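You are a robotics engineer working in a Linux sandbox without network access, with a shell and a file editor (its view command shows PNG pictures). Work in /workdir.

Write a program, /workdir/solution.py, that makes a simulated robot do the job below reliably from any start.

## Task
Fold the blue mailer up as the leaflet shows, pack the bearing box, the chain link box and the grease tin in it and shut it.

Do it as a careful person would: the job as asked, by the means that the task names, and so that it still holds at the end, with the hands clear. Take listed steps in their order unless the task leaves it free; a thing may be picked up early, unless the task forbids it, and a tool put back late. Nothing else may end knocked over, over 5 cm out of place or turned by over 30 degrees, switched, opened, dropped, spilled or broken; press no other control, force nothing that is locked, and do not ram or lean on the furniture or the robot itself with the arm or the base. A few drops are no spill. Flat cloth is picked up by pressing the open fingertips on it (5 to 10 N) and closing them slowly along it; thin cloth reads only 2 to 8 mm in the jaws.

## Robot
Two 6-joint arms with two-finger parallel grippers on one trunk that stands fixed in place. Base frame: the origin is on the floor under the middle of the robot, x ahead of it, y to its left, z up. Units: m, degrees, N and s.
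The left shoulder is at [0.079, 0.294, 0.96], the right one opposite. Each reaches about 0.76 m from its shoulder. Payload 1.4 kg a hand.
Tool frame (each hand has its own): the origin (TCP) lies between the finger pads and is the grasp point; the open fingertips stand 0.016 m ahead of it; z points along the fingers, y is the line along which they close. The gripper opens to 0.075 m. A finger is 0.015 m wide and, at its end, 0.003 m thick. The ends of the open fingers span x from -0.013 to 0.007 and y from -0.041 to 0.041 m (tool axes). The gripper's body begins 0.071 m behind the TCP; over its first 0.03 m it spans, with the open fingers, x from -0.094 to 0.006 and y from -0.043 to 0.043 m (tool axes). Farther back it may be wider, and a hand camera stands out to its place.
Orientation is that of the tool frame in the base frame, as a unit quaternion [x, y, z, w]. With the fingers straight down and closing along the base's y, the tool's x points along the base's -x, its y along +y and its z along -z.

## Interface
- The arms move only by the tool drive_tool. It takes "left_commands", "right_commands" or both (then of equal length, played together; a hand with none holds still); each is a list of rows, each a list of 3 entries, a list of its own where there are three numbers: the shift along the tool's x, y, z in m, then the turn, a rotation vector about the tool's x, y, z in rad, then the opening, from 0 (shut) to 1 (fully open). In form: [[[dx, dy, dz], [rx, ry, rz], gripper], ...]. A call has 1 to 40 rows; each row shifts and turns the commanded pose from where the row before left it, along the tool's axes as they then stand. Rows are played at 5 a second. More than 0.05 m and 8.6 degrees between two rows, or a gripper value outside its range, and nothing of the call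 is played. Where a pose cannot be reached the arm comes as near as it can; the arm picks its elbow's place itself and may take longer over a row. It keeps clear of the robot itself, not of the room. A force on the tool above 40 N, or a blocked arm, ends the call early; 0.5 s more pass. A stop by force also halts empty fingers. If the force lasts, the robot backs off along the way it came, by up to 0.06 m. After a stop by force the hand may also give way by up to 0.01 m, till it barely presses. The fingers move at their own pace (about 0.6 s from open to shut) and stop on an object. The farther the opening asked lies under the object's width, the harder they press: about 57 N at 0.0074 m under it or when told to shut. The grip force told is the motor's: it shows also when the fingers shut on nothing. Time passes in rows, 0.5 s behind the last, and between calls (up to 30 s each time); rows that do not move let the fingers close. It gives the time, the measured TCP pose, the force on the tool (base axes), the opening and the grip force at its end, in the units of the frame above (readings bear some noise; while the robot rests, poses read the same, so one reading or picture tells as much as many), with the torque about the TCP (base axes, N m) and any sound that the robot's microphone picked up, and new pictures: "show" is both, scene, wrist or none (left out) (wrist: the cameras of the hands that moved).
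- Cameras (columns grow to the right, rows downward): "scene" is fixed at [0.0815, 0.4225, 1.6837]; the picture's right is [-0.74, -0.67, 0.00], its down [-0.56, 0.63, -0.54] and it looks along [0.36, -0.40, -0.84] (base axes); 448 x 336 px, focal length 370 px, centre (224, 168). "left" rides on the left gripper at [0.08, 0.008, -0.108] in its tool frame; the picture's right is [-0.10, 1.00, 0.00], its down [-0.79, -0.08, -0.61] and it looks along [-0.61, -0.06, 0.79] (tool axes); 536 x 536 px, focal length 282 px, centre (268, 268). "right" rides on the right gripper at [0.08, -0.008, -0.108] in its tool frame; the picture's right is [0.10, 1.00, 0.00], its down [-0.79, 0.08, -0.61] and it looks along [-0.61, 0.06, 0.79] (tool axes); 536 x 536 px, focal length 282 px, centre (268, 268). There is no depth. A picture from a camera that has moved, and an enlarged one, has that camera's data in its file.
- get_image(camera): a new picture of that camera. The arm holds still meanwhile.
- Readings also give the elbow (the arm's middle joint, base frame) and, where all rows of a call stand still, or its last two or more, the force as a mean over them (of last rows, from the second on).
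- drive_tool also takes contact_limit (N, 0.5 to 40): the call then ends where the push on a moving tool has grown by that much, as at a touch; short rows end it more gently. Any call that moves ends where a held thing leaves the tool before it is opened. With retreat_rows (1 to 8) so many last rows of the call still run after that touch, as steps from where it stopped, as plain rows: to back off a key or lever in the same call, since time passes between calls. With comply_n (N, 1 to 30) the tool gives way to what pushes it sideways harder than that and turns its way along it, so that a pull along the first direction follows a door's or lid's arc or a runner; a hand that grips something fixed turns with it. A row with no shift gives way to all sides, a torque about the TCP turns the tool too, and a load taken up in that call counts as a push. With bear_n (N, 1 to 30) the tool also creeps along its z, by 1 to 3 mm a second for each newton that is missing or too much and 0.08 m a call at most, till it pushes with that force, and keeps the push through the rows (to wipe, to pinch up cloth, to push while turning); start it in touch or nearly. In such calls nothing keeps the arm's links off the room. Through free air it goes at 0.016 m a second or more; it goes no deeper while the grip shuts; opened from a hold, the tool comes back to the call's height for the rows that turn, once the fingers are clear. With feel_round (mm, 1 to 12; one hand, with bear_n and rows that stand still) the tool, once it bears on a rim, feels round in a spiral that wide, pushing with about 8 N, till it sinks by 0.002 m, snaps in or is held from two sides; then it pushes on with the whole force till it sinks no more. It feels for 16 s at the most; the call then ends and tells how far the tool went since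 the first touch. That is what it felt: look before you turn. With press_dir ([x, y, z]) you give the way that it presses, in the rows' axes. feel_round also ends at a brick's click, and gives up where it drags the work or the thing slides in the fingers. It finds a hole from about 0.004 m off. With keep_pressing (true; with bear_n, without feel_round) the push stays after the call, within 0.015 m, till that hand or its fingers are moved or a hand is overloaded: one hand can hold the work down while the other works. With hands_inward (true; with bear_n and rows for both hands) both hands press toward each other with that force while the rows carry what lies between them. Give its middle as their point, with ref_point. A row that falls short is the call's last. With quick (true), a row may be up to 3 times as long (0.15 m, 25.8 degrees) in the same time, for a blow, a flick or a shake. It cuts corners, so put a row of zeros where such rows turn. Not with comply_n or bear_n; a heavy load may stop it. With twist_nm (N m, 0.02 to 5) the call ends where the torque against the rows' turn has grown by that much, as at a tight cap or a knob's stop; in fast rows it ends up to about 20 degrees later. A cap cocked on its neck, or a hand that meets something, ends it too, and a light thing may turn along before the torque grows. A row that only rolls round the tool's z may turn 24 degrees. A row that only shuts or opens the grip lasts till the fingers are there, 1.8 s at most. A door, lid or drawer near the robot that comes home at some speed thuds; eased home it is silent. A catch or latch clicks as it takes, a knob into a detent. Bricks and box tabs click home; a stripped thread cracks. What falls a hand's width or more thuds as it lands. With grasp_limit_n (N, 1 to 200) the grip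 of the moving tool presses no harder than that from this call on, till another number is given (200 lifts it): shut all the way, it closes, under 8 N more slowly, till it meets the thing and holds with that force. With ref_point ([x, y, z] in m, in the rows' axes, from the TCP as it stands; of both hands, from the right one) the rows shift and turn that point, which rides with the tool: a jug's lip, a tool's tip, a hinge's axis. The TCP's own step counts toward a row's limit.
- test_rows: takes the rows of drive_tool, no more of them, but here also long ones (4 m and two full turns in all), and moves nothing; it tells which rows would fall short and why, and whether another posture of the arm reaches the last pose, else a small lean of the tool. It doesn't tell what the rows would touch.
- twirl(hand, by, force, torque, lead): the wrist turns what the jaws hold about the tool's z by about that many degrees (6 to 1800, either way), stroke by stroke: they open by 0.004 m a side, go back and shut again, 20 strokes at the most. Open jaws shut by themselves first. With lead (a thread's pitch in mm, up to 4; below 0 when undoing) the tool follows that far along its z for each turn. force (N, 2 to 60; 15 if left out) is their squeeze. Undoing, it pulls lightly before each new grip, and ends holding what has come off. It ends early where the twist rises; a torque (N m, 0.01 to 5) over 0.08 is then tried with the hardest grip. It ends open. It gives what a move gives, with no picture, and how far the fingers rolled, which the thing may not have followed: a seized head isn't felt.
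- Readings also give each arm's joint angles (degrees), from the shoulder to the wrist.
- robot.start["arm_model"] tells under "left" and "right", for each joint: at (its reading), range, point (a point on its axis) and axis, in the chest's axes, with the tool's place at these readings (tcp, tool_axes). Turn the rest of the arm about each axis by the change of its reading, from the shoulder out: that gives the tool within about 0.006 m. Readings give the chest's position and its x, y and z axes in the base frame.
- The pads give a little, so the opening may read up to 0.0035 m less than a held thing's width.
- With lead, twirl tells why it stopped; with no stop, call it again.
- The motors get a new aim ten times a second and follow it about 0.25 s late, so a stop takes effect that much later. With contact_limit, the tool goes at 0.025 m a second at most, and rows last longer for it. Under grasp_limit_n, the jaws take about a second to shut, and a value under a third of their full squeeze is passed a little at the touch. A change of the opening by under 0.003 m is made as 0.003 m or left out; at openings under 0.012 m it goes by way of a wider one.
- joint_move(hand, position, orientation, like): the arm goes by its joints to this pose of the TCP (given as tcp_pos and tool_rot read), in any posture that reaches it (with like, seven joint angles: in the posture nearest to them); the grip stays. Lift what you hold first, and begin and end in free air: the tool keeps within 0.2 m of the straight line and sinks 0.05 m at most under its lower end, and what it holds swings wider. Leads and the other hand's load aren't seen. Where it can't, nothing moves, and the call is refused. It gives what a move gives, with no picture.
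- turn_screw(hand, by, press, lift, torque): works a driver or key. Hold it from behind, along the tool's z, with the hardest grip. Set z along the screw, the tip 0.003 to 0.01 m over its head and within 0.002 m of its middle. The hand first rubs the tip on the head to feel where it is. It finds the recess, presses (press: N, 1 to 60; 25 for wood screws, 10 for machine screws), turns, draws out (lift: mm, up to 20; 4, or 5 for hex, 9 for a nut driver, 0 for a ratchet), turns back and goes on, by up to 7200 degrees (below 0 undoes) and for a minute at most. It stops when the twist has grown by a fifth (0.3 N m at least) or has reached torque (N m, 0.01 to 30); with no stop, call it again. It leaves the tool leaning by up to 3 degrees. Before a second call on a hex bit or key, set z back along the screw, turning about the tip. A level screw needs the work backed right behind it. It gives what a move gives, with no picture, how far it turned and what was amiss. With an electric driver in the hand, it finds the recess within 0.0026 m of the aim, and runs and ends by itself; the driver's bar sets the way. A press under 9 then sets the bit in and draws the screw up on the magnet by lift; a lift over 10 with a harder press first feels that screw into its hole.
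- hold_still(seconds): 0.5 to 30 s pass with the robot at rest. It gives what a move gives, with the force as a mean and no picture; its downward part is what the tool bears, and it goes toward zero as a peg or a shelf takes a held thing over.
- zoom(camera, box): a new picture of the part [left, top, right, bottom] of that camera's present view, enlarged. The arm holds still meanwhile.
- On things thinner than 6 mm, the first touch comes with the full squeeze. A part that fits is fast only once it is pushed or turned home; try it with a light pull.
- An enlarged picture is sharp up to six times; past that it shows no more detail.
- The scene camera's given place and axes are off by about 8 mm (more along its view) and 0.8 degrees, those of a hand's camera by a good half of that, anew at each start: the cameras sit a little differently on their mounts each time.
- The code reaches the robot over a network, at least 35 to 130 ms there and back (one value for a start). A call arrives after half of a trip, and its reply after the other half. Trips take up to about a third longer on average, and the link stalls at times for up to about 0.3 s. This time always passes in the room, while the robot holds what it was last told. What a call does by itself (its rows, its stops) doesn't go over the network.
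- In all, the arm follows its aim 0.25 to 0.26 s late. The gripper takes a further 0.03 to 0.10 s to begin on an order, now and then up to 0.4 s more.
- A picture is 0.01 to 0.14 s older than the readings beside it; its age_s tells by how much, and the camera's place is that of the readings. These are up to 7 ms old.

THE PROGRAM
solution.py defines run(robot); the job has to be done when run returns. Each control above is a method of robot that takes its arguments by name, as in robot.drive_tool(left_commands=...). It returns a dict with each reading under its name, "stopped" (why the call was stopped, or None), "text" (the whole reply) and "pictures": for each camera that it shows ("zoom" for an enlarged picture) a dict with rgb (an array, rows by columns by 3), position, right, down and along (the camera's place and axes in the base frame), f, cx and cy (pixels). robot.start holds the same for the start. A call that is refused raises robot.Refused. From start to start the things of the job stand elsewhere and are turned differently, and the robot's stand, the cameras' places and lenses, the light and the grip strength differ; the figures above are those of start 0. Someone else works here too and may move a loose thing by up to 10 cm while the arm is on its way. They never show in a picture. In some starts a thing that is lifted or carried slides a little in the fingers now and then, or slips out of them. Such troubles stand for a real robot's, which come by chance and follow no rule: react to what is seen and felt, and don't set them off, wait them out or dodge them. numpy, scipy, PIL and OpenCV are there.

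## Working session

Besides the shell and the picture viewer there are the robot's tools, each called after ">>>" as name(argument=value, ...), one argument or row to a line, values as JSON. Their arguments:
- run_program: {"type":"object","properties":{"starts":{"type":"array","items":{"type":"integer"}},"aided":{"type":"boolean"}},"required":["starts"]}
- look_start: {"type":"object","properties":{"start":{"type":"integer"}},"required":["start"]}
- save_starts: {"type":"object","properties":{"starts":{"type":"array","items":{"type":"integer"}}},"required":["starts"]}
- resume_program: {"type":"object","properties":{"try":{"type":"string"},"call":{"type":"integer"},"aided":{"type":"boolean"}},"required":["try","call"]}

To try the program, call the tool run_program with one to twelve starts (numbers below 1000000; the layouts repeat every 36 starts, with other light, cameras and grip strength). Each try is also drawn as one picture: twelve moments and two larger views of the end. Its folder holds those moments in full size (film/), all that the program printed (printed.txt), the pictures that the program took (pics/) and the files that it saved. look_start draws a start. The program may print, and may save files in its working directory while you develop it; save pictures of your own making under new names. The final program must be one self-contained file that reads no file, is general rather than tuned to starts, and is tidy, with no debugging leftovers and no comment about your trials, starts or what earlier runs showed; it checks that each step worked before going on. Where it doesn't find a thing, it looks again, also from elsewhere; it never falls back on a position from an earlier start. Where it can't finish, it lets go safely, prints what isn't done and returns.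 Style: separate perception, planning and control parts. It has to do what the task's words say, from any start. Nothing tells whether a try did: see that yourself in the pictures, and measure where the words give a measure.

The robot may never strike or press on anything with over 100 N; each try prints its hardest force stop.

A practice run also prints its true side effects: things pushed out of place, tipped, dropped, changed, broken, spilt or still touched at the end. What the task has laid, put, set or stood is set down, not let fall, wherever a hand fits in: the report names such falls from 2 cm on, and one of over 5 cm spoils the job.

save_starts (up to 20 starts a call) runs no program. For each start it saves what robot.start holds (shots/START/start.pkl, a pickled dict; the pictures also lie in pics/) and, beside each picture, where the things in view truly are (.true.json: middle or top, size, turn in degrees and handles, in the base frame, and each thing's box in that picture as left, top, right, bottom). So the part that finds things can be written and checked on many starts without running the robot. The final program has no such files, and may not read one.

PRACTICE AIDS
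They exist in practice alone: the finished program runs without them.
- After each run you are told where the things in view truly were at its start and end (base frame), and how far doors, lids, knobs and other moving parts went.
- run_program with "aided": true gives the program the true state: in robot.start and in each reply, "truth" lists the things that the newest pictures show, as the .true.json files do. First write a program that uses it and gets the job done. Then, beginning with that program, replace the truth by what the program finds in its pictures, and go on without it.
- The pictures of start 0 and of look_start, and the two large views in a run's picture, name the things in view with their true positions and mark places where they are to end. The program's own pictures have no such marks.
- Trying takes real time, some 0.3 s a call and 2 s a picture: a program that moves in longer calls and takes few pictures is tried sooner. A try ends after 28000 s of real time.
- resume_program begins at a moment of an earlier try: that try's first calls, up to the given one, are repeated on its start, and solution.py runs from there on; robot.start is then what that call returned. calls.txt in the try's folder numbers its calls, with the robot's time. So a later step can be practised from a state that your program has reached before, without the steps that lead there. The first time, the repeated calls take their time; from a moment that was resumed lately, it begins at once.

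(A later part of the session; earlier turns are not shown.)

```bash
cd /workdir; cat dev/g_job.py
```

```text
# =============================================================================
# The job
# =============================================================================

class Worker:
    """What is known of the bench, and the ways to move about, look and hold the mailer."""

    def __init__(self, robot):
        self.body = Body(robot)
        self.arms = self.body.arms
        self.mailer, self.locked = None, {}
        self.rivals = []                # other shapes that the mailer may have till it is seen well
        self.resting = None             # the shape that it should spring to if it were let go
        self.busy = "left", {}          # the hand that worked last, and the creases that it worked on
        self.spares, self.tray = {}, {}
        self.chance = np.random.default_rng(0)

    # ---- moving about ----

    def room(self, without=None):
        return Room(list(self.tray.values()), {spare: pose for spare, pose in self.spares.items() if spare is not without})

    def space(self, hand):
        shapes = [self.mailer, *self.rivals] if self.mailer else [Mailer(SIDE_PLACE)]
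        return Space(np.vstack([shape.cloud() for shape in shapes]), self.arms[other(hand)].spheres(), self.room())

    def go(self, hand, posture, gap=None, rest=4, **more):
        """Takes an arm through free space to a posture."""
        arm = self.arms[hand]
        if arm.astray:
            self.body.resync(hand)
        route = find_route(arm.model, arm.aim, posture, max(arm.gap, gap or 0.0), self.space(hand), **more)
        self.body.follow({hand: arm.joint_track(route, gap)}, rest=rest)
        if rest > 2:
            arm.learn_lag()

    def let_go(self, hand):
        """Takes the pressure off a hand that holds the mailer, and lifts it."""
        arm = self.arms[hand]
        if arm.hold:
            pose = arm.goal()
            opening, arm.hold = [Step(pose, gap=0.032)] * 5 * arm.hold.clasps, None
            self.body.move(hand, [Step(pose, force=arm.force / 2), Step(pose), *opening, Step(pose.shifted(0.045 * EZ))], rest=4)

    def park(self, hand):
        self.let_go(hand)
        if not np.allclose(self.arms[hand].aim, PARKED):
            self.go(hand, PARKED, rest=1)

    def back_off(self, hand):
        """From wherever a stroke was cut short, takes the force off and draws the hand out by the freest way."""
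        arm, space = self.arms[hand], self.space(hand)
        if arm.hold and not arm.astray:
            return self.let_go(hand)
        if arm.force.any() and not arm.astray:
            self.body.move(hand, [Step(arm.goal())] * 3)
        spheres, back = arm_spheres(arm.model, arm.q, arm.gap), -arm.pose().R[:, 2]
        if space.clearance(spheres) < 0.025:
            ways = [0.075 * unit(share * back + (1 - share) * EZ) for share in (0.0, 0.5, 1.0)]
            self.body.withdraw(hand, max(ways, key=lambda way: sum(
                min(0.01, space.clearance(spheres + np.r_[k * way, 0])) for k in np.linspace(0.2, 1, 5))))

    def free_hands(self):
        """Gets both hands clear after a step has been cut short."""
        hands = self.busy[0], other(self.busy[0])
        for hand in hands:
            self.back_off(hand)
        for hand in hands:
            self.body.resync(hand)
        for hand in hands:
            self.park(hand)

    # ---- looking ----

    def unlocked(self, spread):
        spread = {name: 2.5 for name, angle in self.mailer.angles.items() if abs(angle) > 5} | spread
        return {name: width for name, width in spread.items() if name not in self.locked}

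    def sight(self, views, spread):
        """The best fit near the expected shape or a rival; failing that, with wider creases or at another place."""
        seen = max((track_mailer(views, shape, spread) for shape in (self.mailer, *self.rivals)), key=lambda s: s.merit)
        wide = {name: 40 for name in seen.unsure(spread) if spread.get(name, 0) > 6}
        if wide:
            widely = track_mailer(views, self.mailer, spread | wide)
            seen = widely if widely.merit > seen.merit and widely.share() > seen.share() else seen
        if seen.share() < 0.45:
            guess = search_mailer([*views, self.body.look("scene")], self.mailer)
            seen = max(seen, track_mailer(views, guess, spread), key=lambda s: s.merit)
        return seen

    def observe(self, watch=(), mover=None):
        """Fits the mailer to new pictures; while it is in doubt, the mover looks from elsewhere.

        watch: the creases that may have changed, and by about how many degrees."""
        spread, views = self.unlocked(dict(watch)), [self.body.look(hand) for hand in HANDS]
        seen = self.sight(views, spread)
        doubts = seen.unsure(spread)
        doubts += [name for name, width in spread.items() if name not in doubts
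                   and abs(seen.mailer.angles[name] - self.mailer.angles[name]) > 5 + width]
        for _ in range(2):
            if not doubts or mover is None:
                break
            self.rivals.append(seen.mailer)
            posture = viewing_posture(self.arms[mover].model, views[HANDS.index(mover)], mover, seen.mailer,
                                      [name for name in doubts if name != "floor"], self.space(mover), self.chance)
            if posture is not None:
                self.go(mover, posture)
                views.append(self.body.look(mover))
                seen = self.sight(views, spread)
                doubts = seen.unsure(spread)
        if seen.is_lost():
            raise JobFailed("the mailer is not to be seen")
        self.mailer, self.rivals = seen.mailer, []

    def glance(self, hands, watch=()):
        """Brings the mailer up to date if these cameras show it well."""
        spread = self.unlocked(dict.fromkeys(watch, 3))
        seen = track_mailer([self.body.look(hand) for hand in hands], self.mailer, spread)
        if seen.is_lost():
            raise JobFailed("the mailer has moved")
        if "floor" not in seen.unsure(spread):
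            self.mailer = seen.mailer

    # ---- strokes ----

    def plan(self, hand, *groups, others=NO_SPHERES):
        stroke = choose_from_groups(self.arms[hand].model, self.mailer, groups, spaces(self.mailer, others))
        if stroke is None:
            raise JobFailed(f"the {hand} hand has no room to work")
        return stroke

    def plan_pair(self, mailer, hand, groups, holds):
        """A stroke of this hand and a hold of the other one that keeps out of its way, or None."""
        work, helper = choose_from_groups(self.arms[hand].model, mailer, groups, spaces(mailer)), self.arms[other(hand)]
        if work is None:
            return None
        space_at = spaces_beside(mailer, work)
        if helper.hold and mailer is self.mailer:
            kept = Stroke(helper.hold.handled, brace=[Step(helper.goal(), helper.gap, bracing(work.push(), -14))])
            kept.rate(helper.model, space_at)
            if kept.merit > 5:
                return work, kept
        hold = choose_from_groups(helper.model, mailer, holds(work.push()), space_at, margin=8)
        return hold and (work, hold)

    def set_up(self, place, hand, groups, holds):
        """Plans a stroke, has the other hand hold the mailer for it, and returns it.

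        If the mailer does not stand well for that, it is first slid to the place, or to a better one near by."""
        for moves in range(4):
            options = [self.mailer] if is_near(self.mailer.pose, place, 0.035, 12) and self.mailer.pose.p[0] > BENCH_FRONT else []
            options += [self.mailer.placed(pose) for pose in places_around(place)
                        if not is_near(self.mailer.pose, pose, 0.006, 2)]
            best = -np.inf, None, None
            for mailer in options:
                stays = mailer is self.mailer
                if (stays or self.plan_move(mailer, mailer.pose)) and (pair := self.plan_pair(mailer, hand, groups, holds)):
                    merit = min(stroke.merit for stroke in pair) + (3 + moves) * stays
                    best = max(best, (merit, mailer, pair), key=lambda option: option[0])
                    if merit > 6:
                        break
            _, mailer, pair = best
            if mailer is self.mailer:
                self.hold(other(hand), pair[1])
                return pair[0]
            if mailer is None:
                break
            self.place(mailer.pose)
        raise JobFailed(f"the {hand} hand has no room to work")

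    def prepare(self, hand, stroke, watch=()):
        """Goes to the stroke's beginning, looks again, and fits the stroke to the mailer as it then stands."""
        self.let_go(hand)
        self.go(hand, stroke.postures[0], stroke.steps()[0].gap)
        self.glance([hand], watch)
        return drawn_up(stroke.design, self.mailer)

    def play(self, hand, stroke, *parts):
        """Does these parts of a stroke, or all of them."""
        for name in parts or stroke.parts:
            steps = stroke.parts[name]
            self.body.move(hand, steps, rest={"leave": 4, "approach": 2}.get(name, 1), grasp_limit_n=stroke.grips.get(name, 25))
            if name == "approach":
                self.body.settle(hand)
            self.mailer = self.mailer.bent(next((step.bends for step in steps[::-1] if step.bends), {}))

    def begin(self, hand, stroke, watch):
        stroke = self.prepare(hand, stroke, watch)
        self.busy, self.rivals, self.resting = (hand, watch), [self.mailer], self.mailer
        return stroke

    def perform(self, hand, stroke, watch):
        self.play(hand, self.begin(hand, stroke, watch))
        self.observe(watch, mover=hand)
        self.resting = None

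    def take_hold(self, hand, stroke):
        self.play(hand, self.prepare(hand, stroke), "approach", "press")
        self.arms[hand].hold = stroke

    def hold(self, hand, stroke):
        if "press" not in stroke.parts:
            return self.body.move(hand, [Step(self.arms[hand].goal(), force=-14 * EZ)])
        self.let_go(hand)
        if sphere_distances(stroke.swept(), self.arms[other(hand)].spheres()).min() < 0.03:
            self.park(other(hand))
        self.take_hold(hand, stroke)

    # ---- moving the mailer ----

    def plan_move(self, mailer, goal):
        """The strokes that slide the mailer to the goal, or None: the right hand's on a wall
        once one is finished, and till then both hands' on flat card."""
        if mailer.is_rolled(-1):
            groups = {"right": side_clasps(-1, force=2, goal=goal) + front_clasps(-1, force=2, goal=goal)}
        else:
            groups = {hand: [press_designs(hand, drag_spots(side_of(hand), mailer), force=8, goal=goal)] for hand in HANDS[::-1]}
        strokes, taken = {}, NO_SPHERES
        for hand in groups:
            strokes[hand] = choose_from_groups(self.arms[hand].model, mailer, groups[hand], spaces(mailer, taken))
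            if strokes[hand] is None:
                return None
            taken = strokes[hand].spheres[0]
        return strokes

    def pull(self, hand, spot, goal):
        """The steps by which a pressing hand drags its spot along to the goal; None if it is off the spot or lacks room."""
        arm = self.arms[hand]
        stroke = Stroke(drag=drag_steps(arm.goal(), spot, 8, self.mailer.pose, goal))
        stroke.rate(arm.model, lambda *_: Space(np.zeros((0, 3))))
        if stroke.merit > 0 and np.linalg.norm(arm.goal() @ TIP - self.mailer.pose @ spot) < 0.028:
            return stroke.steps()
        return None

    def drag(self, strokes, goal):
        """Both hands press on the mailer and slide it to the goal."""
        for hand in HANDS:
            self.let_go(hand)
        for hand, stroke in strokes.items():
            self.go(hand, stroke.postures[0], 0.0)
        planned = self.mailer.pose
        self.observe()
        if not is_near(self.mailer.pose, planned, 0.015, 5):
            return
        for part in ("approach", "press"):
            self.body.move_both({hand: stroke.design(self.mailer).parts[part] for hand, stroke in strokes.items()})
        for _ in range(4):
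            pulls = {hand: self.pull(hand, stroke.design.args[1], goal) for hand, stroke in strokes.items()}
            if is_near(self.mailer.pose, goal, 0.004, 1.5) or not all(pulls.values()):
                break
            self.body.move_both(pulls, rest=3)
            self.mailer = self.mailer.placed(goal)
            self.observe()
        for hand, stroke in strokes.items():
            self.arms[hand].hold = stroke
            self.let_go(hand)

    def slide(self, strokes, goal):
        """The right hand takes a wall and slides the mailer to the goal."""
        arm = self.arms["right"]
        self.park("left")
        if not (arm.hold and arm.hold.clasps and arm.hold.handled == strokes["right"].handled):
            self.take_hold("right", strokes["right"])
        self.body.move("right", slide_steps(arm.goal(), self.mailer.pose, goal), rest=4)
        self.mailer = self.mailer.placed(goal)
        self.observe()

    def place(self, goal):
        """Slides the mailer to the goal, in several pulls where one will not do."""
        for _ in range(7):
            most = min(1.0, 35 / max(self.mailer.pose.gap(goal)[1], 1))
            for share in (1, 0.6, 0.3):
                stop = self.mailer.pose.toward(goal, most * share)
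                if strokes := self.plan_move(self.mailer, stop):
                    break
            else:
                raise JobFailed("the hands cannot reach the mailer to slide it")
            (self.slide if self.mailer.is_rolled(-1) else self.drag)(strokes, stop)
            if is_near(self.mailer.pose, goal, 0.01, 3):
                return
        raise JobFailed("the mailer would not slide into place")


class Job(Worker):
    """The steps of the leaflet, and the packing."""

    TRIES = 6

    def __init__(self, robot):
        super().__init__(robot)
        self.left_to_do = self.steps()

    def steps(self):
        return [
            ("find the blank", self.calibrate),
            *((f"raise the {wall} wall", partial(self.raise_wall, wall)) for wall in WALL_PLACES),
            *((f"fold in the {HANDS[side < 0]} {wall} ear", partial(self.fold_ear, wall, side)) for wall, side in EAR_PLACES),
            *((f"raise the {HANDS[side < 0]} side wall", partial(self.raise_side, side)) for side in (-1, 1)),
            *((f"roll in the {HANDS[side < 0]} side wall", partial(self.close_side, side)) for side in (-1, 1)),
            ("pack the spares", self.pack_all),
            *((f"bend the lid's {HANDS[side < 0]} wing", partial(self.bend_wing, side)) for side in (-1, 1)),
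            ("bend the tuck flap", self.bend_tuck),
            ("shut the lid", self.shut_lid)]

    def work(self):
        while self.left_to_do:
            self.attempt(self.left_to_do[0][1])
            self.left_to_do.pop(0)

    def attempt(self, step):
        """Does a step; whenever it fails, frees the hands, looks again and starts it over."""
        for tries in range(self.TRIES):
            try:
                if tries:
                    self.recover()
                return step()
            except JobFailed:
                if tries == self.TRIES - 1:
                    raise

    def recover(self):
        if self.resting:
            self.mailer, self.rivals = self.resting.placed(self.mailer.pose), [self.mailer]
        self.free_hands()
        if self.mailer:
            hand, watch = self.busy
            self.observe(dict.fromkeys(watch, 12), mover=hand)
        self.resting = None

    def calibrate(self):
        """Finds the flat blank, and measures both arms against it."""
        self.mailer = None
        blank = locate_flat_blank([self.body.look(camera) for camera in ("scene", *HANDS)], BENCH + CARD)
        if blank is None:
            raise JobFailed("the blank is not to be seen")
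        calibration = Calibration({hand: arm.model for hand, arm in self.arms.items()}, blank)
        for hand, count in (("right", 8), ("left", 8), ("right", 1)):
            arm, views = self.arms[hand], []
            self.park(other(hand))
            for posture in survey_postures(arm.model, hand, calibration.blank, count, self.chance):
                self.go(hand, posture, FULL_GAP)
                views.append(self.body.look(hand))
                shows = calibration.add(hand, arm.q.copy(), arm.way.copy(), views[-1])
            if len(views) > 4:
                calibration.add_fingertips(hand, views)
        if not (calibration.is_sound() and shows):
            raise JobFailed("the pictures of the blank do not agree")
        self.mailer = Mailer(calibration.blank)

    # ---- the front and the back wall ----

    def raise_wall(self, wall):
        """The wall's left ear is lifted off the bench, and the wall is turned up by it."""
        ear, outward = sided("ear_" + wall, 1), 1 if wall == "back" else -1
        for _ in range(8):
            now, ear_now = self.mailer.angles[wall], self.mailer.angles[ear]
            if now > 70:
                return
            spots, watch = [(0, -190), (16, -190)], {wall: 8, ear: 15, sided("ear_" + wall, -1): 6}
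            if now < 12 and ear_now < 25:
                groups, spots, watch = [ear_lifts(wall)], [(x, -185) for x in (16 * outward, 0, 16)], {ear: 15}
            elif wall == "front" and now > 35 and ear_now < 22:
                groups = tip_over_plans(wall)
            else:
                groups = [designs for top, designs in carry_plans(wall) if rest_angle(top) > now - 5]
            self.perform("left", self.set_up(WALL_PLACES[wall], "left", groups, press_holds("right", spots)), watch)
        raise JobFailed(f"the {wall} wall would not stand up")

    def fold_ear(self, wall, side):
        ear, hand = sided("ear_" + wall, side), HANDS[side < 0]
        for _ in range(4):
            if self.mailer.angles[ear] > 58:
                return
            down = -np.sign(self.mailer.crease(ear)[1][2])
            groups = [partial(steered_designs, partial(push_stroke, ear, down * lower, 0.044, 140, 0.03))
                      for lower in (0.012, 0.0, -0.005)]
            holds = press_holds(other(hand), [(x, -190 * side) for x in (0, 16, 32)])
            self.perform(hand, self.set_up(EAR_PLACES[wall, side], hand, groups, holds), {wall: 4, ear: 15})
        raise JobFailed(f"the {ear} would not fold in")

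    # ---- the side walls ----

    def set_up_side(self, side, designs):
        """The other hand holds the mailer by its own side wall once that is finished, and till then by the floor."""
        if self.mailer.is_rolled(-side):
            holds = partial(side_clasps, -side, force=14)
        else:
            holds = press_holds(HANDS[side > 0], floor_spots(-side))
        return self.set_up(SIDE_PLACE, HANDS[side < 0], [designs], holds)

    def raise_side(self, side):
        outer, inner = curled(side, 0, 0)
        for _ in range(6):
            if self.mailer.angles[outer] > 25:
                return
            designs = side_designs(raise_side_stroke, side) if self.mailer.angles[inner] > 10 else side_lifts(side)
            self.perform(HANDS[side < 0], self.set_up_side(side, designs), {outer: 10, inner: 10, sided("ear_back", side): 8})
        raise JobFailed(f"the {outer} wall would not rise")

    def brace(self, hand):
        """This hand draws the front and the back wall upright by the ears on its side."""
        arm, side = self.arms[hand], side_of(hand)
        watch = dict.fromkeys(("front", "back", *ears_of(side)), 5)
        self.let_go(hand)
        self.rivals = []
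        self.observe(watch)
        stroke = self.prepare(hand, self.plan(hand, *brace_plans(side), others=self.arms[other(hand)].spheres()), watch)
        self.play(hand, stroke)
        self.resting = self.resting.bent({"front": 73, "back": 78})
        for _ in range(5):
            if arm.sunk() > 0.009:
                raise JobFailed("the fingers have slipped off the ears")
            self.observe(watch)
            lean = [UPRIGHT - self.mailer.angles[wall] for wall in ("front", "back")]
            if max(lean) < 3.5:
                return stroke
            pose = arm.goal().shifted(0.0005 * (lean[0] - lean[1]) * self.mailer.pose.R[:, 0])
            gap = min(arm.gap, self.body.gap(hand)) - 0.001 * np.clip(sum(lean), 3.5, 8)
            self.body.move(hand, [Step(pose, gap=gap, force=arm.force)] * 4, rest=3)
        raise JobFailed("the walls would not stand upright")

    def roll_side(self, side):
        hand, helper = HANDS[side < 0], HANDS[side > 0]
        stroke = self.set_up_side(side, side_designs(roll_stroke, side))
        stroke = self.begin(hand, stroke, [*curled(side, 0, 0), "front", "back", *ears_of(1), *ears_of(-1)])
        self.play(hand, stroke, "approach", "sweep")
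        self.mailer = self.mailer.bent(dict.fromkeys(ears_of(side), 95))
        brace = None if self.locked else self.brace(helper)
        self.play(hand, stroke, "crimp", "lower")
        self.resting = self.resting.bent(curled(side, 53, 104) | dict.fromkeys(ears_of(side), 77))
        if self.arms[hand].sunk() < -0.012:
            raise JobFailed("the inner wall would not go down")
        self.play(hand, stroke, "pinch", "ease", "iron", "relax", "leave")
        if brace:
            self.arms[helper].hold = brace
            self.let_go(helper)
            self.mailer = self.mailer.bent(dict.fromkeys(ears_of(-side), 73))
        self.rivals = [self.resting.placed(self.mailer.pose)]

    def close_side(self, side):
        """Rolls the inner wall down till both its tabs have clicked into the floor."""
        hand, (outer, inner) = HANDS[side < 0], curled(side, 0, 0)
        for _ in range(5):
            if self.body.clicks >= 2:
                return self.lock_side(side)
            if self.mailer.angles[outer] < 78:
                self.roll_side(side)
            else:
                self.play(hand, self.prepare(hand, self.plan(hand, seat_designs(side), others=self.arms[other(hand)].spheres())))
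                self.rivals = [self.resting.placed(self.mailer.pose)] if self.resting else []
            if self.body.clicks < 2:
                self.observe(dict.fromkeys((outer, inner, "front", "back"), 6), mover=hand)
        raise JobFailed(f"the tabs of the {inner} wall would not click home")

    def lock_side(self, side):
        self.locked |= curled(side, 90, 180) | dict.fromkeys(ears_of(side), 90)
        self.mailer, self.rivals, self.resting = self.mailer.bent(self.locked), [], None
        self.observe(dict.fromkeys(ears_of(-side), 6))
        self.body.clicks = 0
```

```bash
cd /workdir; cat dev/e_strokes.py
```

```text
# =============================================================================
# Planning: what the hands do
# =============================================================================

TIP = np.array([0, 0, 0.016])
SHOULDERS = {"left": np.array([0.06, 0.3, 0.96]), "right": np.array([0.06, -0.3, 0.96])}
PARKED = np.radians([-35, 0, 95, 80, 90, 0])
BENCH_FRONT = 0.352


def bench_place(x, y, yaw):
    return Pose([x, y, BENCH + CARD], turn(EZ, yaw))


# Where the mailer has to stand for the arms to reach each of its parts.
WALL_PLACES = {"back": bench_place(0.375, 0.25, 14), "front": bench_place(0.435, 0.248, -5)}
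EAR_PLACES = dict.fromkeys([("back", 1), ("front", 1), ("front", -1)], bench_place(0.368, 0.248, 4)) | {
    ("back", -1): bench_place(0.41, 0.243, -26)}
SIDE_PLACE = bench_place(0.374, 0.236, -3)


def places_around(place):
    changes = [(0, 0, 0), (1, 0, 0), (-1, 0, 0), (0, 1, 0), (0, -1, 0), (0, 0, 1), (0, 0, -1), *product((1, -1), repeat=3)]
    places = [Pose(place.p + [0.015 * x, 0.015 * y, 0], turn(EZ, 7 * yaw) @ place.R) for x, y, yaw in changes]
    return [pose for pose in places if pose.p[0] > BENCH_FRONT + 0.005]


def at(R, point, tool_point=TIP):
    """The tool pose that has this point of the tool at that place."""
    return Pose(np.asarray(point) - R @ tool_point, R)


def leaning(hand, point, lean, swing=0.0, roll=0.0):
    """Fingers down, rolled, then leant away from the shoulder or, by swing, to a side of that."""
    return turn(EZ, heading(point - SHOULDERS[hand]) + swing) @ turn(EY, -lean) @ turn(EZ, roll) @ DOWN


def any_attitude(hand, point, chance):
    ahead, aside, roll = chance.uniform([-15, -35, -100], [55, 35, 100])
    swing = heading([ahead, aside])
    return leaning(hand, point, np.hypot(ahead, aside), swing, roll - swing)


def leading_corner(R, way=-EZ):
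    """The point of the shut fingertips that, going this way, meets a face first."""
    return TIP + np.clip(8 * way @ R, -1, 1) * [0.0055, 0.0028, 0]


def survey_postures(model, hand, blank, count, chance):
    """Postures that look at the flat blank and together tell most about the arm's errors."""
    postures = []
    for _ in range(3000):
        point = blank.p + chance.uniform([-0.15, -0.2, 0.07], [0.12, 0.15, 0.18])
        R = any_attitude(hand, point, chance)
        camera, sight = Pose(point, R) @ model.mount.p, R @ unit([-0.33, 0, 0.9])
        if sight[2] > -0.65 or camera[2] < 0.86 or camera[0] < 0.24 or point[0] < 0.28 or point[1] < -0.03:
            continue
        if np.linalg.norm(camera + sight * (blank.p[2] - camera[2]) / sight[2] - blank @ [0.03, 0, 0]) > 0.11:
            continue
        q, miss = model.solve(Pose(point, R), model.chain.home, margin=np.radians(8))
        if miss < 1e-4 and min(ROOM.clearance(arm_spheres(model, q, FULL_GAP)).min(), body_clearance(model.chain, q, FULL_GAP)) > 0.025:
            postures.append(q)
            if len(postures) == 50:
                break
    weights = np.diag([2000] * 3 + [300] * 3)
    lessons = [weights @ model.camera_jacobian(q, np.zeros(6)) * ArmModel.SPREAD for q in postures]
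    known, chosen = np.eye(30), []
    for _ in range(min(count, len(postures))):
        k = int(np.argmax([np.linalg.slogdet(known + lesson.T @ lesson)[1] for lesson in lessons]))
        known += lessons[k].T @ lessons[k]
        lessons.pop(k)
        chosen.append(postures.pop(k))
    return sorted(chosen, key=lambda q: q[5])


def viewing_posture(model, view, hand, mailer, names, space, chance):
    """A posture from which this hand's camera tells most about the mailer's place and these creases."""
    target = np.mean([mailer.panels[name] @ PANELS[name].outline.mean(0) for name in [*names, "floor"]], 0)
    options = []
    for _ in range(300):
        R = any_attitude(hand, target, chance)
        camera = target - R @ unit([-0.6, 0, 0.8]) * chance.uniform(0.2, 0.33)
        q = find_posture(model, at(R, camera, model.mount.p))
        if q is None or joint_margin(model, q) < 5:
            continue
        spheres = arm_spheres(model, q, 0.0)
        if space.clearance(spheres) < 0.02:
            continue
        there = view.taken_from(model.camera(q), np.vstack([spheres, space.other]))
        edges = EdgeSet(there, there.pose, mailer)
        rates = pixel_rates(mailer, names, edges.owners, edges.points, edges.slope) * np.r_[0.1, 0.1, [1] * (len(names) + 1)]
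        options.append((np.trace(np.linalg.inv(rates.T @ rates + 10 * np.eye(len(names) + 3))), len(options), q))
        if len(options) == 14:
            break
    return min(options)[2] if options else None


def bracing(push, lift):
    return np.r_[-0.8 * push[:2], lift]


def drag_steps(pose, spot, force, start, goal):
    path = np.array([start.toward(goal, k) @ spot for k in np.linspace(0, 1, 7)])
    return [Step(pose.shifted(b - path[0]), force=force * (0.6 * (b - a) / (np.linalg.norm(b - a) + 2e-4) - EZ))
            for a, b in zip(path, path[1:])]


def floor_spots(side):
    return [(x, y * side) for y in (25, 40, 55) for x in (0, -8)]


def drag_spots(side, mailer):
    """Flat parts of the mailer, in mm, on which the hand of this side may press to slide it."""
    if any(mailer.angles[name] > 10 for name in curled(side, 0, 0)):
        return floor_spots(side)[::-1]
    if mailer.angles["back"] < 20:
        return [(x, y * side) for x, y in ((20, 125), (0, 125), (40, 125), (0, 70))]
    return [(x, y * side) for x, y in ((0, 185), (20, 185), (38, 185), (30, 150))]


def press_stroke(hand, spot, attitude, mailer, force, gap=0.0, push=None, goal=None):
    """The fingertips press on a flat part of the mailer, to bear a push or to drag it to a goal."""
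    point = mailer.pose @ spot
    R = leaning(hand, point, *attitude)
    down = at(R, point, leading_corner(R))
    parts = {"approach": [Step(down.shifted(0.05 * EZ), gap=gap), Step(down.shifted(0.008 * EZ))],
             "press": [Step(down, speed=0.02), Step(down, force=-force / 2 * EZ), Step(down, force=-force * EZ)]}
    if push is not None:
        parts["brace"] = [Step(down, force=bracing(push, -force))]
    if goal is not None:
        parts["drag"] = drag_steps(down, spot, force, mailer.pose, goal)
    parts["approach"][0].fits = goal is None and point[0] > BENCH_FRONT or goal is not None and (goal @ spot)[0] > BENCH_FRONT
    return Stroke(**parts)


def press_designs(hand, spots, gap=0.0, **more):
    """With a gap, both fingertips have to touch, so the hand is not rolled."""
    attitudes = [(lean, swing, 0) for lean in (0, 15, 28, 40, 50) for swing in (0, -25, 25, -50, 50, -80, 80)]
    if not gap:
        attitudes += [(lean, swing, roll) for lean, swing, _ in attitudes if lean for roll in (-45, 45, -90, 90)]
    attitudes.sort(key=lambda a: a[0] + abs(a[1]) / 4 + abs(a[1] + a[2]) / 6)
    return [partial(press_stroke, hand, np.r_[spot, 0] * MM, attitude, gap=gap, **more)
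            for spot in spots for attitude in attitudes]


def press_holds(hand, spots):
    """Ways to hold the mailer down by one of these spots: open fingers resist turning better than shut ones."""
    return lambda push: [press_designs(hand, spots, gap, force=14, push=push) for gap in (0.06, 0.0)]


class Swing:
    """Polar coordinates about a crease, at some distance along it."""

    def __init__(self, mailer, name, along=0.0):
        hinge, self.axis = mailer.crease(name)
        self.up = mailer.panels[PANELS[name].parent].R[:, 2]
        self.out = np.cross(self.up, self.axis)
        self.centre = hinge + along * self.axis

    def radial(self, angle):
        return np.cos(np.radians(angle)) * self.out + np.sin(np.radians(angle)) * self.up

    def point(self, angle, radius, ahead=0.0):
        return self.centre + radius * self.radial(angle) + ahead * self.radial(angle + 90)


def pusher(way, lean, tilt, flip):
    """Orientation of shut fingers that push along a level way with their flat side, and
    their foremost corner. They point ahead by tilt, and sideways, off the robot, by lean."""
    side = np.cross(EZ, way)
    side *= np.sign(side @ [1, 0.3, 0])
    z = unit(side * np.sin(np.radians(lean)) - EZ * np.cos(np.radians(lean)) + way * np.tan(np.radians(tilt)))
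    x = np.cross(way, z)
    R = tool_axes(z, x * np.sign(x @ side) * flip)
    return R, np.array([leading_corner(R)[0], 0.003 * np.sign(R[:, 1] @ way), TIP[2]])


def rest_angle(overbend):
    return 0.57 * (overbend - 10)


def spring_moment(name, angle, rest):
    """What it takes, in N m, to hold a flap at this angle that would rest at that one."""
    length = np.ptp(PANELS[name].outline @ PANELS[name].axis)
    return length * np.clip((angle - rest) / (10 + 0.75 * max(rest, 0)), 0, 1)


def lift_stroke(name, along, length, path, lean, flip, mailer):
    """Takes a flap up off the bench by friction, the fingers pushing on its edge as they rise,
    and tips it over along a path of bends."""
    way = -Swing(mailer, name, along).out

    def slope(bends):
        return sum(bends.get(crease, 0) for crease in lineage(name))

    def step(shape, beyond, under, force=0.0, down=0.0, **more):
        R, corner = pusher(way, lean, np.interp(slope(shape), (20, 55), (-4, 10)), flip)
        swing = Swing(mailer.bent(shape), name, along)
        radial = swing.radial(shape[name])
        point = swing.point(shape[name], length + beyond) - under * (radial if radial @ way > 0 else EZ)
        return Step(at(R, point, corner), force=-force * radial - down * EZ, **more)

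    def rising(bends):
        angle = slope(bends)
        under, force = np.interp(angle, (50, 80), (0.0015, 0.011)), np.interp(angle, (40, 75), (6, 0))
        return step(bends, -0.004, under, force, speed=0.008 + min(angle, 90) / 1800, bends=bends)

    flat, rest = {name: 0}, {crease: rest_angle(top) for crease, top in path[-1].items()}
    back = [{crease: top + k * (rest[crease] - top) for crease, top in path[-1].items()} for k in (0.25, 0.5, 0.75, 1)]
    clear = step(rest | {name: rest[name] - 10}, 0.014, 0, bends=rest)
    return Stroke(
        handled=tuple(panel for crease in path[-1] for panel in carried_by(crease)),
        approach=[step(flat, 0.005, -0.04, gap=0.0), step(flat, 0.005, -0.006)],
        touch=[step(flat, 0.005, 0.002, speed=0.015)] + [step(flat, 0.005, 0.0025, down=4)] * 3
        + [step(flat, -0.004, 0.0025, 9, down=3, speed=0.01)] * 2 + [step(flat, -0.004, 0.0025, 7.5, down=1.5)] * 2,
        work=[step(flat, -0.004, 0.0015, 7, speed=0.002)] + [rising({name: a}) for a in range(3, 43, 3)]
        + [rising(bends) for bends in path],
        leave=[step(bends, -0.004, 0.008, bends=bends) for bends in back] + [clear, Step(clear.pose.shifted(0.025 * EZ))])


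def ear_lifts(wall):
    ear = sided("ear_" + wall, 1)
    return [partial(lift_stroke, ear, -0.005 if wall == "back" else 0.005, 0.0525,
                    [{ear: angle} for angle in range(48, 112, 7)], 0, flip) for flip in (-1, 1)]


def curled(side, outer, roll):
    """The bends of a side wall whose inner half is rolled over by this angle."""
    return {sided("outer", side): outer, sided("inner", side): roll / 2}


def side_lifts(side):
    path = [curled(side, 0, roll) for roll in range(48, 105, 7)]
    return [partial(lift_stroke, sided("inner", side), 0.0, 0.0608, path, lean, flip)
            for lean in (0, 10, 18) for flip in (1, -1)]


def ears_of(side):
    return sided("ear_front", side), sided("ear_back", side)


def side_panels(side):
    return tuple(sided(name, side) for name in ("outer", "top", "inner")) + ears_of(side)


def raise_side_stroke(side, along, lean, flip, mailer):
    """Shut fingers get behind the lifted inner wall and raise the outer wall by it."""
    outer, inner = sided("outer", side), sided("inner", side)
    wall = Swing(mailer, outer, side * along)

    def step(angle, roll, behind=0.0, force=0.0):
        bends, direction = curled(side, angle, roll), angle + roll
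        R, corner = pusher(-wall.out, lean, 22, flip)
        edge = Swing(mailer.bent(bends), inner, side * along).point(roll / 2, 0.0608, -CARD / 2)
        face = max(direction, 83)
        point = edge - min(0.029, edge[2] - BENCH - 0.012) * wall.radial(face) - behind * wall.radial(face + 90)
        return Step(at(R, point, corner), force=force * wall.radial(direction + 90), bends=bends)

    now, rolled = mailer.angles[outer], 2 * mailer.angles[inner]
    roll, rest = max(rolled + 12, 86), max(rolled, 38)
    start, clear = step(now, rolled, 0.012), step(46, rest, 0.015)
    return Stroke(
        handled=side_panels(side),
        approach=[Step(start.pose.shifted(0.04 * EZ), gap=0.0), start],
        work=[step(now, r, force=1) for r in np.linspace(rolled, roll, 3)]
        + [step(angle, roll, force=1.5) for angle in np.linspace(now, 92, 10)[1:]],
        leave=[step(92 - 46 * k, roll + k * (rest - roll)) for k in np.linspace(0.2, 1, 5)]
        + [clear, Step(clear.pose.shifted(0.04 * EZ))])


def roll_stroke(side, along, lean, flip, mailer):
    """Astride the half raised side, one finger backs the outer wall while the other rolls the
    inner one over the ears and down; then the two pinch its tabs home."""
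    outer, inner = sided("outer", side), sided("inner", side)
    wall = Swing(mailer, outer, side * along)

    def astride(angle, roll, radius, tilt, gap, behind=0.0, **more):
        """The outer fingertip is behind the outer wall, at this radius."""
        R, corner = pusher(-wall.out, lean, tilt, flip)
        corner[1] = -np.sign(corner[1]) * gap / 2
        return Step(at(R, wall.point(angle, radius, -CARD / 2 - behind), corner), gap=gap,
                    bends=curled(side, angle, roll), **more)

    def sweeping(angle, roll, behind=0.0, **more):
        """The inner fingertip is on the back of the inner wall; the hand opens as the wall rises."""
        tilt, gap, reach = (np.interp(angle, (45, 75, 90), values)
                            for values in ((22, 36, 44), (0.02, 0.046, 0.046), (0.036, 0.032, 0.028)))
        R, corner = pusher(-wall.out, lean, tilt, flip)
        corner[1] = np.sign(corner[1]) * (gap / 2 + 0.002)
        bends = curled(side, angle, roll)
        point = Swing(mailer.bent(bends), inner, side * along).point(roll / 2, reach, -CARD / 2 - behind)
        return Step(at(R, point, corner), gap=gap, bends=bends, **more)

    def upright(rows):
        return [astride(90, max(roll, r), radius * MM, tilt, gap * MM, force=-down * EZ - inward * wall.out, speed=0.02)
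                for r, radius, tilt, gap, down, inward in rows]

    now, rolled = mailer.angles[outer], 2 * mailer.angles[inner]
    if rolled > 72:
        roll, tilt = rolled + 10, np.clip(90 - now, 20, 48)
        approach = [astride(now, rolled, radius, tilt, 0.04, 0.006) for radius in (0.09, 0.052)]
        sweep = [astride(now + k * (90 - now), roll, 0.052, tilt + k * (20 - tilt), 0.04, force=-1.5 * wall.out)
                 for k in np.linspace(0, 1, 7)] + upright([(0, 44, 12, 40, 2.5, 0)])
    else:
        roll, start = 90, sweeping(now, rolled, 0.014)
        approach = [Step(start.pose.shifted(0.02 * (wall.out + EZ)), gap=start.gap), start]
        sweep = [sweeping(now, (rolled + roll) / 2)]
        sweep += [sweeping(angle, roll, force=-1.5 * wall.out) for angle in np.linspace(now, 90, 7)]
        sweep += upright([(0, 50, 35, 44, 2, 0), (0, 50, 28, 41, 2, 0)])
    crimp = upright([(90, 54, 36, 26, 2, 1), (90, 58.5, 38, 17, 3, 1.5)] + [(90, 60, 38, 12.3, 4, 1.5)] * 3
                    + [(r, radius, tilt, 12.3, down, 1.5) for r, radius, tilt, down in
                       ((100, 60, 34, 7), (120, 59, 24, 11), (140, 57, 12, 14), (150, 55, 4, 14), (150, 54, 3, 5))])
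    pinched, ironed = (astride(90, 180, radius, 0, 0.01) for radius in (0.027, 0.01))
    stroke = Stroke(
        handled=side_panels(side), approach=approach, sweep=sweep, crimp=crimp,
        lower=upright([(150, 47, 2, 19, 2.5, 0), (158, 27, 0, 24, 2, 0)]),
        pinch=[pinched] + [Step(pinched.pose, gap=0.0)] * 12,
        ease=[Step(pinched.pose)] * 6,
        iron=[Step(pinched.pose, force=-force * EZ) for force in (4, 8, 12, 15)]
        + [Step(ironed.pose, force=-17 * EZ, speed=0.008)] * 2,
        relax=[Step(ironed.pose, force=-force * EZ) for force in (12, 6, 2)],
        leave=[Step(ironed.pose, gap=gap * MM) for gap in (13, 13, 13, 18, 24, 30, 30)]
        + [Step(ironed.pose.shifted(0.075 * EZ), bends=ironed.bends)])
    stroke.grips = {"crimp": 50, "pinch": 50, "ease": 12, "iron": 12, "relax": 12}
    return stroke


def side_designs(stroke, side):
    return [partial(stroke, side, along, lean, flip)
            for along in (-0.01, -0.018) for lean in (26, 32, 20, 38) for flip in (-1, 1)]


UPRIGHT = 89.0


def brace_stroke(side, out, lean, flip, mailer):
    """The open fingertips press on the top edges of two folded ears, so far out from the walls,
    and draw them together, which holds the front and the back wall upright."""
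    ears = ears_of(side)
    goal = {"front": UPRIGHT + 1, "back": UPRIGHT + 1} | dict.fromkeys(ears, 90)
    height = np.interp(out, (0.0271, 0.0525), (0.1152, 0.101))

    def step(share, force=0.0, **more):
        bends = {name: mailer.angles[name] + share * (angle - mailer.angles[name]) for name, angle in goal.items()}
        front, back = (mailer.bent(bends).panels[ear] @ [x, side * (0.0899 + out), -CARD / 2]
                       for ear, x in zip(ears, (-height, height)))
        y = flip * unit(back - front)
        z = mailer.pose.R @ turn(EX, -side * lean) @ -EZ
        R = tool_axes(z - y * (z @ y), np.cross(y, z))
        gap = np.linalg.norm(back - front) - 0.006
        overhang = side * (mailer.pose.inverse() @ ((front + back) / 2))[1] - 0.0895
        inward = force * max(overhang, 0) / 0.055 + share
        step = Step(at(R, (front + back) / 2), gap=gap, bends=bends,
                    force=mailer.pose.R @ [0, -side * inward, -force], **more)
        step.fits = gap < FULL_GAP
        return step

    start = step(0)
    return Stroke(
        handled=ears,
        approach=[Step(start.pose.shifted(0.035 * EZ), gap=start.gap), Step(start.pose.shifted(0.008 * EZ))],
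        press=[step(0, speed=0.015), step(0, 4), step(0, 8), step(0, 10)],
        work=[step(share, 10 + 4 * share) for share in np.linspace(0, 1, 9)[1:]])


def brace_plans(side):
    """The nearer to the ears' tips the fingers press, the sooner they slip off."""
    return [[partial(brace_stroke, side, out, lean, flip) for lean in (18, 24) for flip in (-1, 1)]
            for out in (0.034, 0.038, 0.041, 0.044)]


def carry_stroke(wall, slant, flip, path, mailer):
    """Pinches the wall's left ear and turns the wall by it, there and back to where it will rest.

    path: the ear's angle for some angles of the wall, from the lowest to the highest."""
    ear, outward = sided("ear_" + wall, 1), 1 if wall == "back" else -1
    now, ear_now, top = mailer.angles[wall], mailer.angles[ear], path[-1][0]
    spot = np.array([outward * (HALF_DEPTH + 0.034 + slant * 0.00022), 0.128, -CARD / 2])
    grip = Pose(spot, tool_axes(turn(EZ, -outward * slant) @ -EY, flip * outward * EX))

    def held(angle, ear_angle=None, **more):
        bends = {wall: angle, ear: np.interp(angle, *zip(*path)) if ear_angle is None else ear_angle}
        return Step(mailer.bent(bends).panels[ear] @ grip, bends=bends, **more)

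    def bearing(angle):
        return held(angle, force=-np.interp(angle, (100, 160), (2, 5)) * EZ)

    def off(step, distance):
        return step.pose.shifted(distance * mailer.bent(step.bends).panels[ear].R[:, 1])

    lowest = np.clip(path[0][0], now, now + 10)
    rest = np.clip(rest_angle(top), lowest, 88)
    first, start, last = held(lowest), held(now, ear_now), held(rest)
    start.pose.R = first.pose.R
    gap = 0.018 + 0.0007 * (abs(first.bends[ear] - ear_now) + lowest - now)
    angles = np.linspace(lowest, top, 2 + int(top - lowest) // 8)[1:]
    ears = [ear for _, ear in path]
    ear_rest = np.clip(max(ear_now, rest_angle(max(ears))), None, min(ears) + 30)
    return Stroke(
        handled=(ear,),
        approach=[Step(off(start, 0.052), gap=gap), Step(off(start, 0.038))],
        grasp=[Step(start.pose), Step(first.pose, gap=0.006, bends=first.bends), Step(first.pose, gap=0.0)],
        work=[bearing(a) for a in angles],
        back=[bearing(a) for a in angles[-2::-1] if a > rest + 3] + [last],
        release=[Step(last.pose, gap=0.024)] * 3,
        leave=[Step(off(last, 0.015) @ Pose(-0.03 * EZ), bends={wall: rest, ear: ear_rest})])


def carry_plans(wall):
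    """Groups of ways to turn a wall by its ear, those that take it farthest first, with how far."""
    def group(slants, flip, paths):
        return paths[0][-1][0], [partial(carry_stroke, wall, slant, flip, path) for path in paths for slant in slants]

    if wall == "front":
        return [group((41, 37, 45), 1, [((0, ear), (60, 28), (85, 0), (105, -18), (120, -25)) for ear in (35, 48)])]
    over = ((75, 25), (90, 8), (110, -12), (130, -25), (165, -33))
    return [group((39, 42, 36, 46), 1, [((low, ear), *over) for low in (46, 52) for ear in (32, 38, 26)]),
            group((36, 32, 28), -1, [((30, ear), (60, 65), (top, 60)) for top in (95, 88) for ear in (60, 70, 80)]),
            group((0, -5, -10), -1, [((0, ear), (20, 80), (top, 80)) for top in (62, 55) for ear in (50, 60, 70)])]


def tip_over_stroke(name, along, length, top, tilt, flip, mailer):
    """Gets behind the edge of a flap that stands off the bench, and pushes it over."""
    swing, now = Swing(mailer, name, along), mailer.angles[name]
    R, corner = pusher(-swing.out, 0, tilt, flip)
    rest = rest_angle(top)

    def step(angle, beyond=0.0, force=0.0, bend=None):
        under_edge = swing.point(min(angle, 90), length) + beyond * swing.out - 0.013 * EZ
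        point = under_edge if angle < 90 else swing.point(angle, length - 0.013, -CARD / 2)
        return Step(at(R, point, corner), force=force * swing.radial(angle + 90), bends={name: bend or angle})

    first, clear = step(now, 0.014), step(min(rest, 90) - 18, 0.006, bend=rest)
    return Stroke(
        approach=[Step(first.pose.shifted(0.04 * EZ), gap=0.0), first],
        work=[step(a, force=a / 60) for a in np.linspace(now, top, 2 + int(top - now) // 9)],
        leave=[step(a, bend=max(a, rest)) for a in np.linspace(top, min(rest, 90) - 10, 8)[1:]]
        + [clear, Step(clear.pose.shifted(0.035 * EZ))])


def tip_over_plans(wall):
    return [[partial(tip_over_stroke, wall, along, 0.0626, 168, tilt, flip) for tilt in (8, 16) for flip in (1, -1)]
            for along in (-0.03, 0.02)]


def push_stroke(name, along, radius, top, lever, first, last, mailer):
    """Pushes a flap round with the fingertips, and lets it spring back.

    lever: no part of the fingers may touch it nearer to its crease than this;
    first and last: the tool's orientations at the two ends of the push, in the mailer's frame."""
    swing, now = Swing(mailer, name, along), mailer.angles[name]
    rest = max(now, rest_angle(top))
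    extent = (PANELS[name].outline - PANELS[name].hinge) @ PANELS[name].axis - along

    def step(angle, behind=0.0, force=0.0):
        R = mailer.pose.R @ Pose(R=first).toward(Pose(R=last), np.clip((angle - now) / (top - now), 0, 1)).R
        way = swing.radial(angle + 90)
        step = Step(at(R, swing.point(angle, radius, -CARD / 2 - behind), leading_corner(R, way)),
                    force=force * way, bends={name: angle if force or behind > 0.01 else max(angle, rest)})
        centres, radii = step.pose @ HAND_SPHERES[:, :3] - swing.centre, HAND_SPHERES[:, 3]
        out, height = centres @ swing.radial(angle), centres @ swing.axis
        facing = (out > 0) & (out < radius + 0.012) & (height > extent.min() - radii / 2) & (height < extent.max() + radii / 2)
        allowed = np.where(out < lever, 0.0, 0.004) - behind / 2
        step.fits = not np.any(facing & (centres @ way + radii + CARD / 2 > allowed))
        return step

    start, clear = step(now, 0.013), step(rest - 5, 0.008)
    return Stroke(
        handled=(name,),
        approach=[Step(start.pose @ Pose(-0.055 * EZ), gap=0.0), start],
        work=[step(a, force=0.3 + 0.85 * spring_moment(name, a, now) / radius) for a in np.linspace(now, top, 2 + int(top - now) // 12)],
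        leave=[step(a) for a in np.linspace(top, rest, 6)[1:]] + [clear, Step(clear.pose @ Pose(-0.06 * EZ))])


ATTITUDES = [turn(EZ, bearing) @ turn(EY, -lean) @ turn(EZ, roll) @ DOWN
             for lean, bearings in ((0, 1), (15, 6), (30, 12), (42, 16), (54, 18))
             for bearing in np.arange(bearings) * 360 / bearings for roll in range(0, 360, 30)]


def steered_designs(design, model, mailer, space_at):
    """Fills in the two orientations of a design: pairs, near to each other, that suit its two ends."""
    firsts, lasts = [], []
    for R in ATTITUDES:
        stroke = design(R, R, mailer)
        work = stroke.parts["work"]
        for suited, steps in ((firsts, [work[0], *stroke.parts["approach"]]), (lasts, work[-1:])):
            end = Stroke(stroke.handled, end=steps)
            end.rate(model, space_at, 3.0)
            if end.merit > 3.0:
                suited.append((min(end.merit, 16), R, end.postures[0]))
    pairs = sorted(product(firsts, lasts), key=lambda pair: (
        6 * np.abs(pair[0][2] - pair[1][2]).sum() - min(pair[0][0], pair[1][0])))
    return [partial(design, first[1], last[1]) for first, last in pairs[:80]]


def seat_stroke(side, along, lean, tilt, flip, mailer):
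    """The shut fingertips press on the top of the rolled side wall, which sends its tabs home."""
    wall = Swing(mailer, sided("outer", side), side * along)
    R, corner = pusher(-wall.out, lean, tilt, flip)
    top = at(R, wall.point(90, 0.0645, 0.004), corner * [1, -tilt / 20, 1])
    return Stroke(
        handled=side_panels(side),
        approach=[Step(top.shifted(0.025 * EZ), gap=0.0), Step(top.shifted(0.008 * EZ))],
        work=[Step(top, speed=0.02)] + [Step(top, force=-force * EZ) for force in (4, 8, 12, 16, 20, 20, 20)],
        leave=[Step(top, force=-10 * EZ), Step(top), Step(top.shifted(0.025 * EZ))])


def slide_steps(pose, start, goal):
    """The steps of a hand that holds the mailer and slides it from start to goal."""
    return [Step(start.toward(goal, k) @ start.inverse() @ pose, force=-2 * EZ) for k in np.linspace(0, 1, 6)[1:]]


def clasp_stroke(name, along, lean, flip, mailer, force, push=None, goal=None):
    """The jaws take the front wall or a finished side wall, to bear a push or to slide the mailer to a goal."""
    wall = Swing(mailer, name, along)
    R, corner = pusher(-wall.out, lean, 0, flip)
    pose = at(R, wall.point(90, 0.036, 0.0033 * (name != "front")), corner * [1, 0, 1])
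    parts = {"approach": [Step(pose.shifted(0.045 * EZ), gap=0.032), Step(pose)],
             "press": [Step(pose, gap=0.0)] * 9 + [Step(pose, force=-force * k * EZ) for k in (0.5, 1)]}
    if push is not None:
        parts["brace"] = [Step(pose, force=bracing(push, -force))]
    if goal is not None:
        parts["slide"] = slide_steps(pose, mailer.pose, goal)
    stroke = Stroke(("front",) if name == "front" else side_panels(int(np.sign(PANELS[name].hinge[1]))), **parts)
    stroke.grips, stroke.clasps = {"press": 12}, True
    return stroke


def side_clasps(side, push=None, **more):
    return [[partial(clasp_stroke, sided("outer", side), side * along, lean, flip, push=push, **more)
             for along in (-0.01, -0.022) for lean in (26, 34, 18, 42) for flip in (-1, 1)]]


def front_clasps(side, push=None, **more):
    return [[partial(clasp_stroke, "front", side * along, -side * lean, flip, push=push, **more)
             for along in (0.035, 0.05) for lean in (15, 25, 5, 35) for flip in (-1, 1)]]


def seat_designs(side):
    return [partial(seat_stroke, side, along, lean, tilt, flip)
            for tilt in (0, 10, 20) for along in (-0.005, -0.018) for lean in (18, 26, 34) for flip in (-1, 1)]
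```

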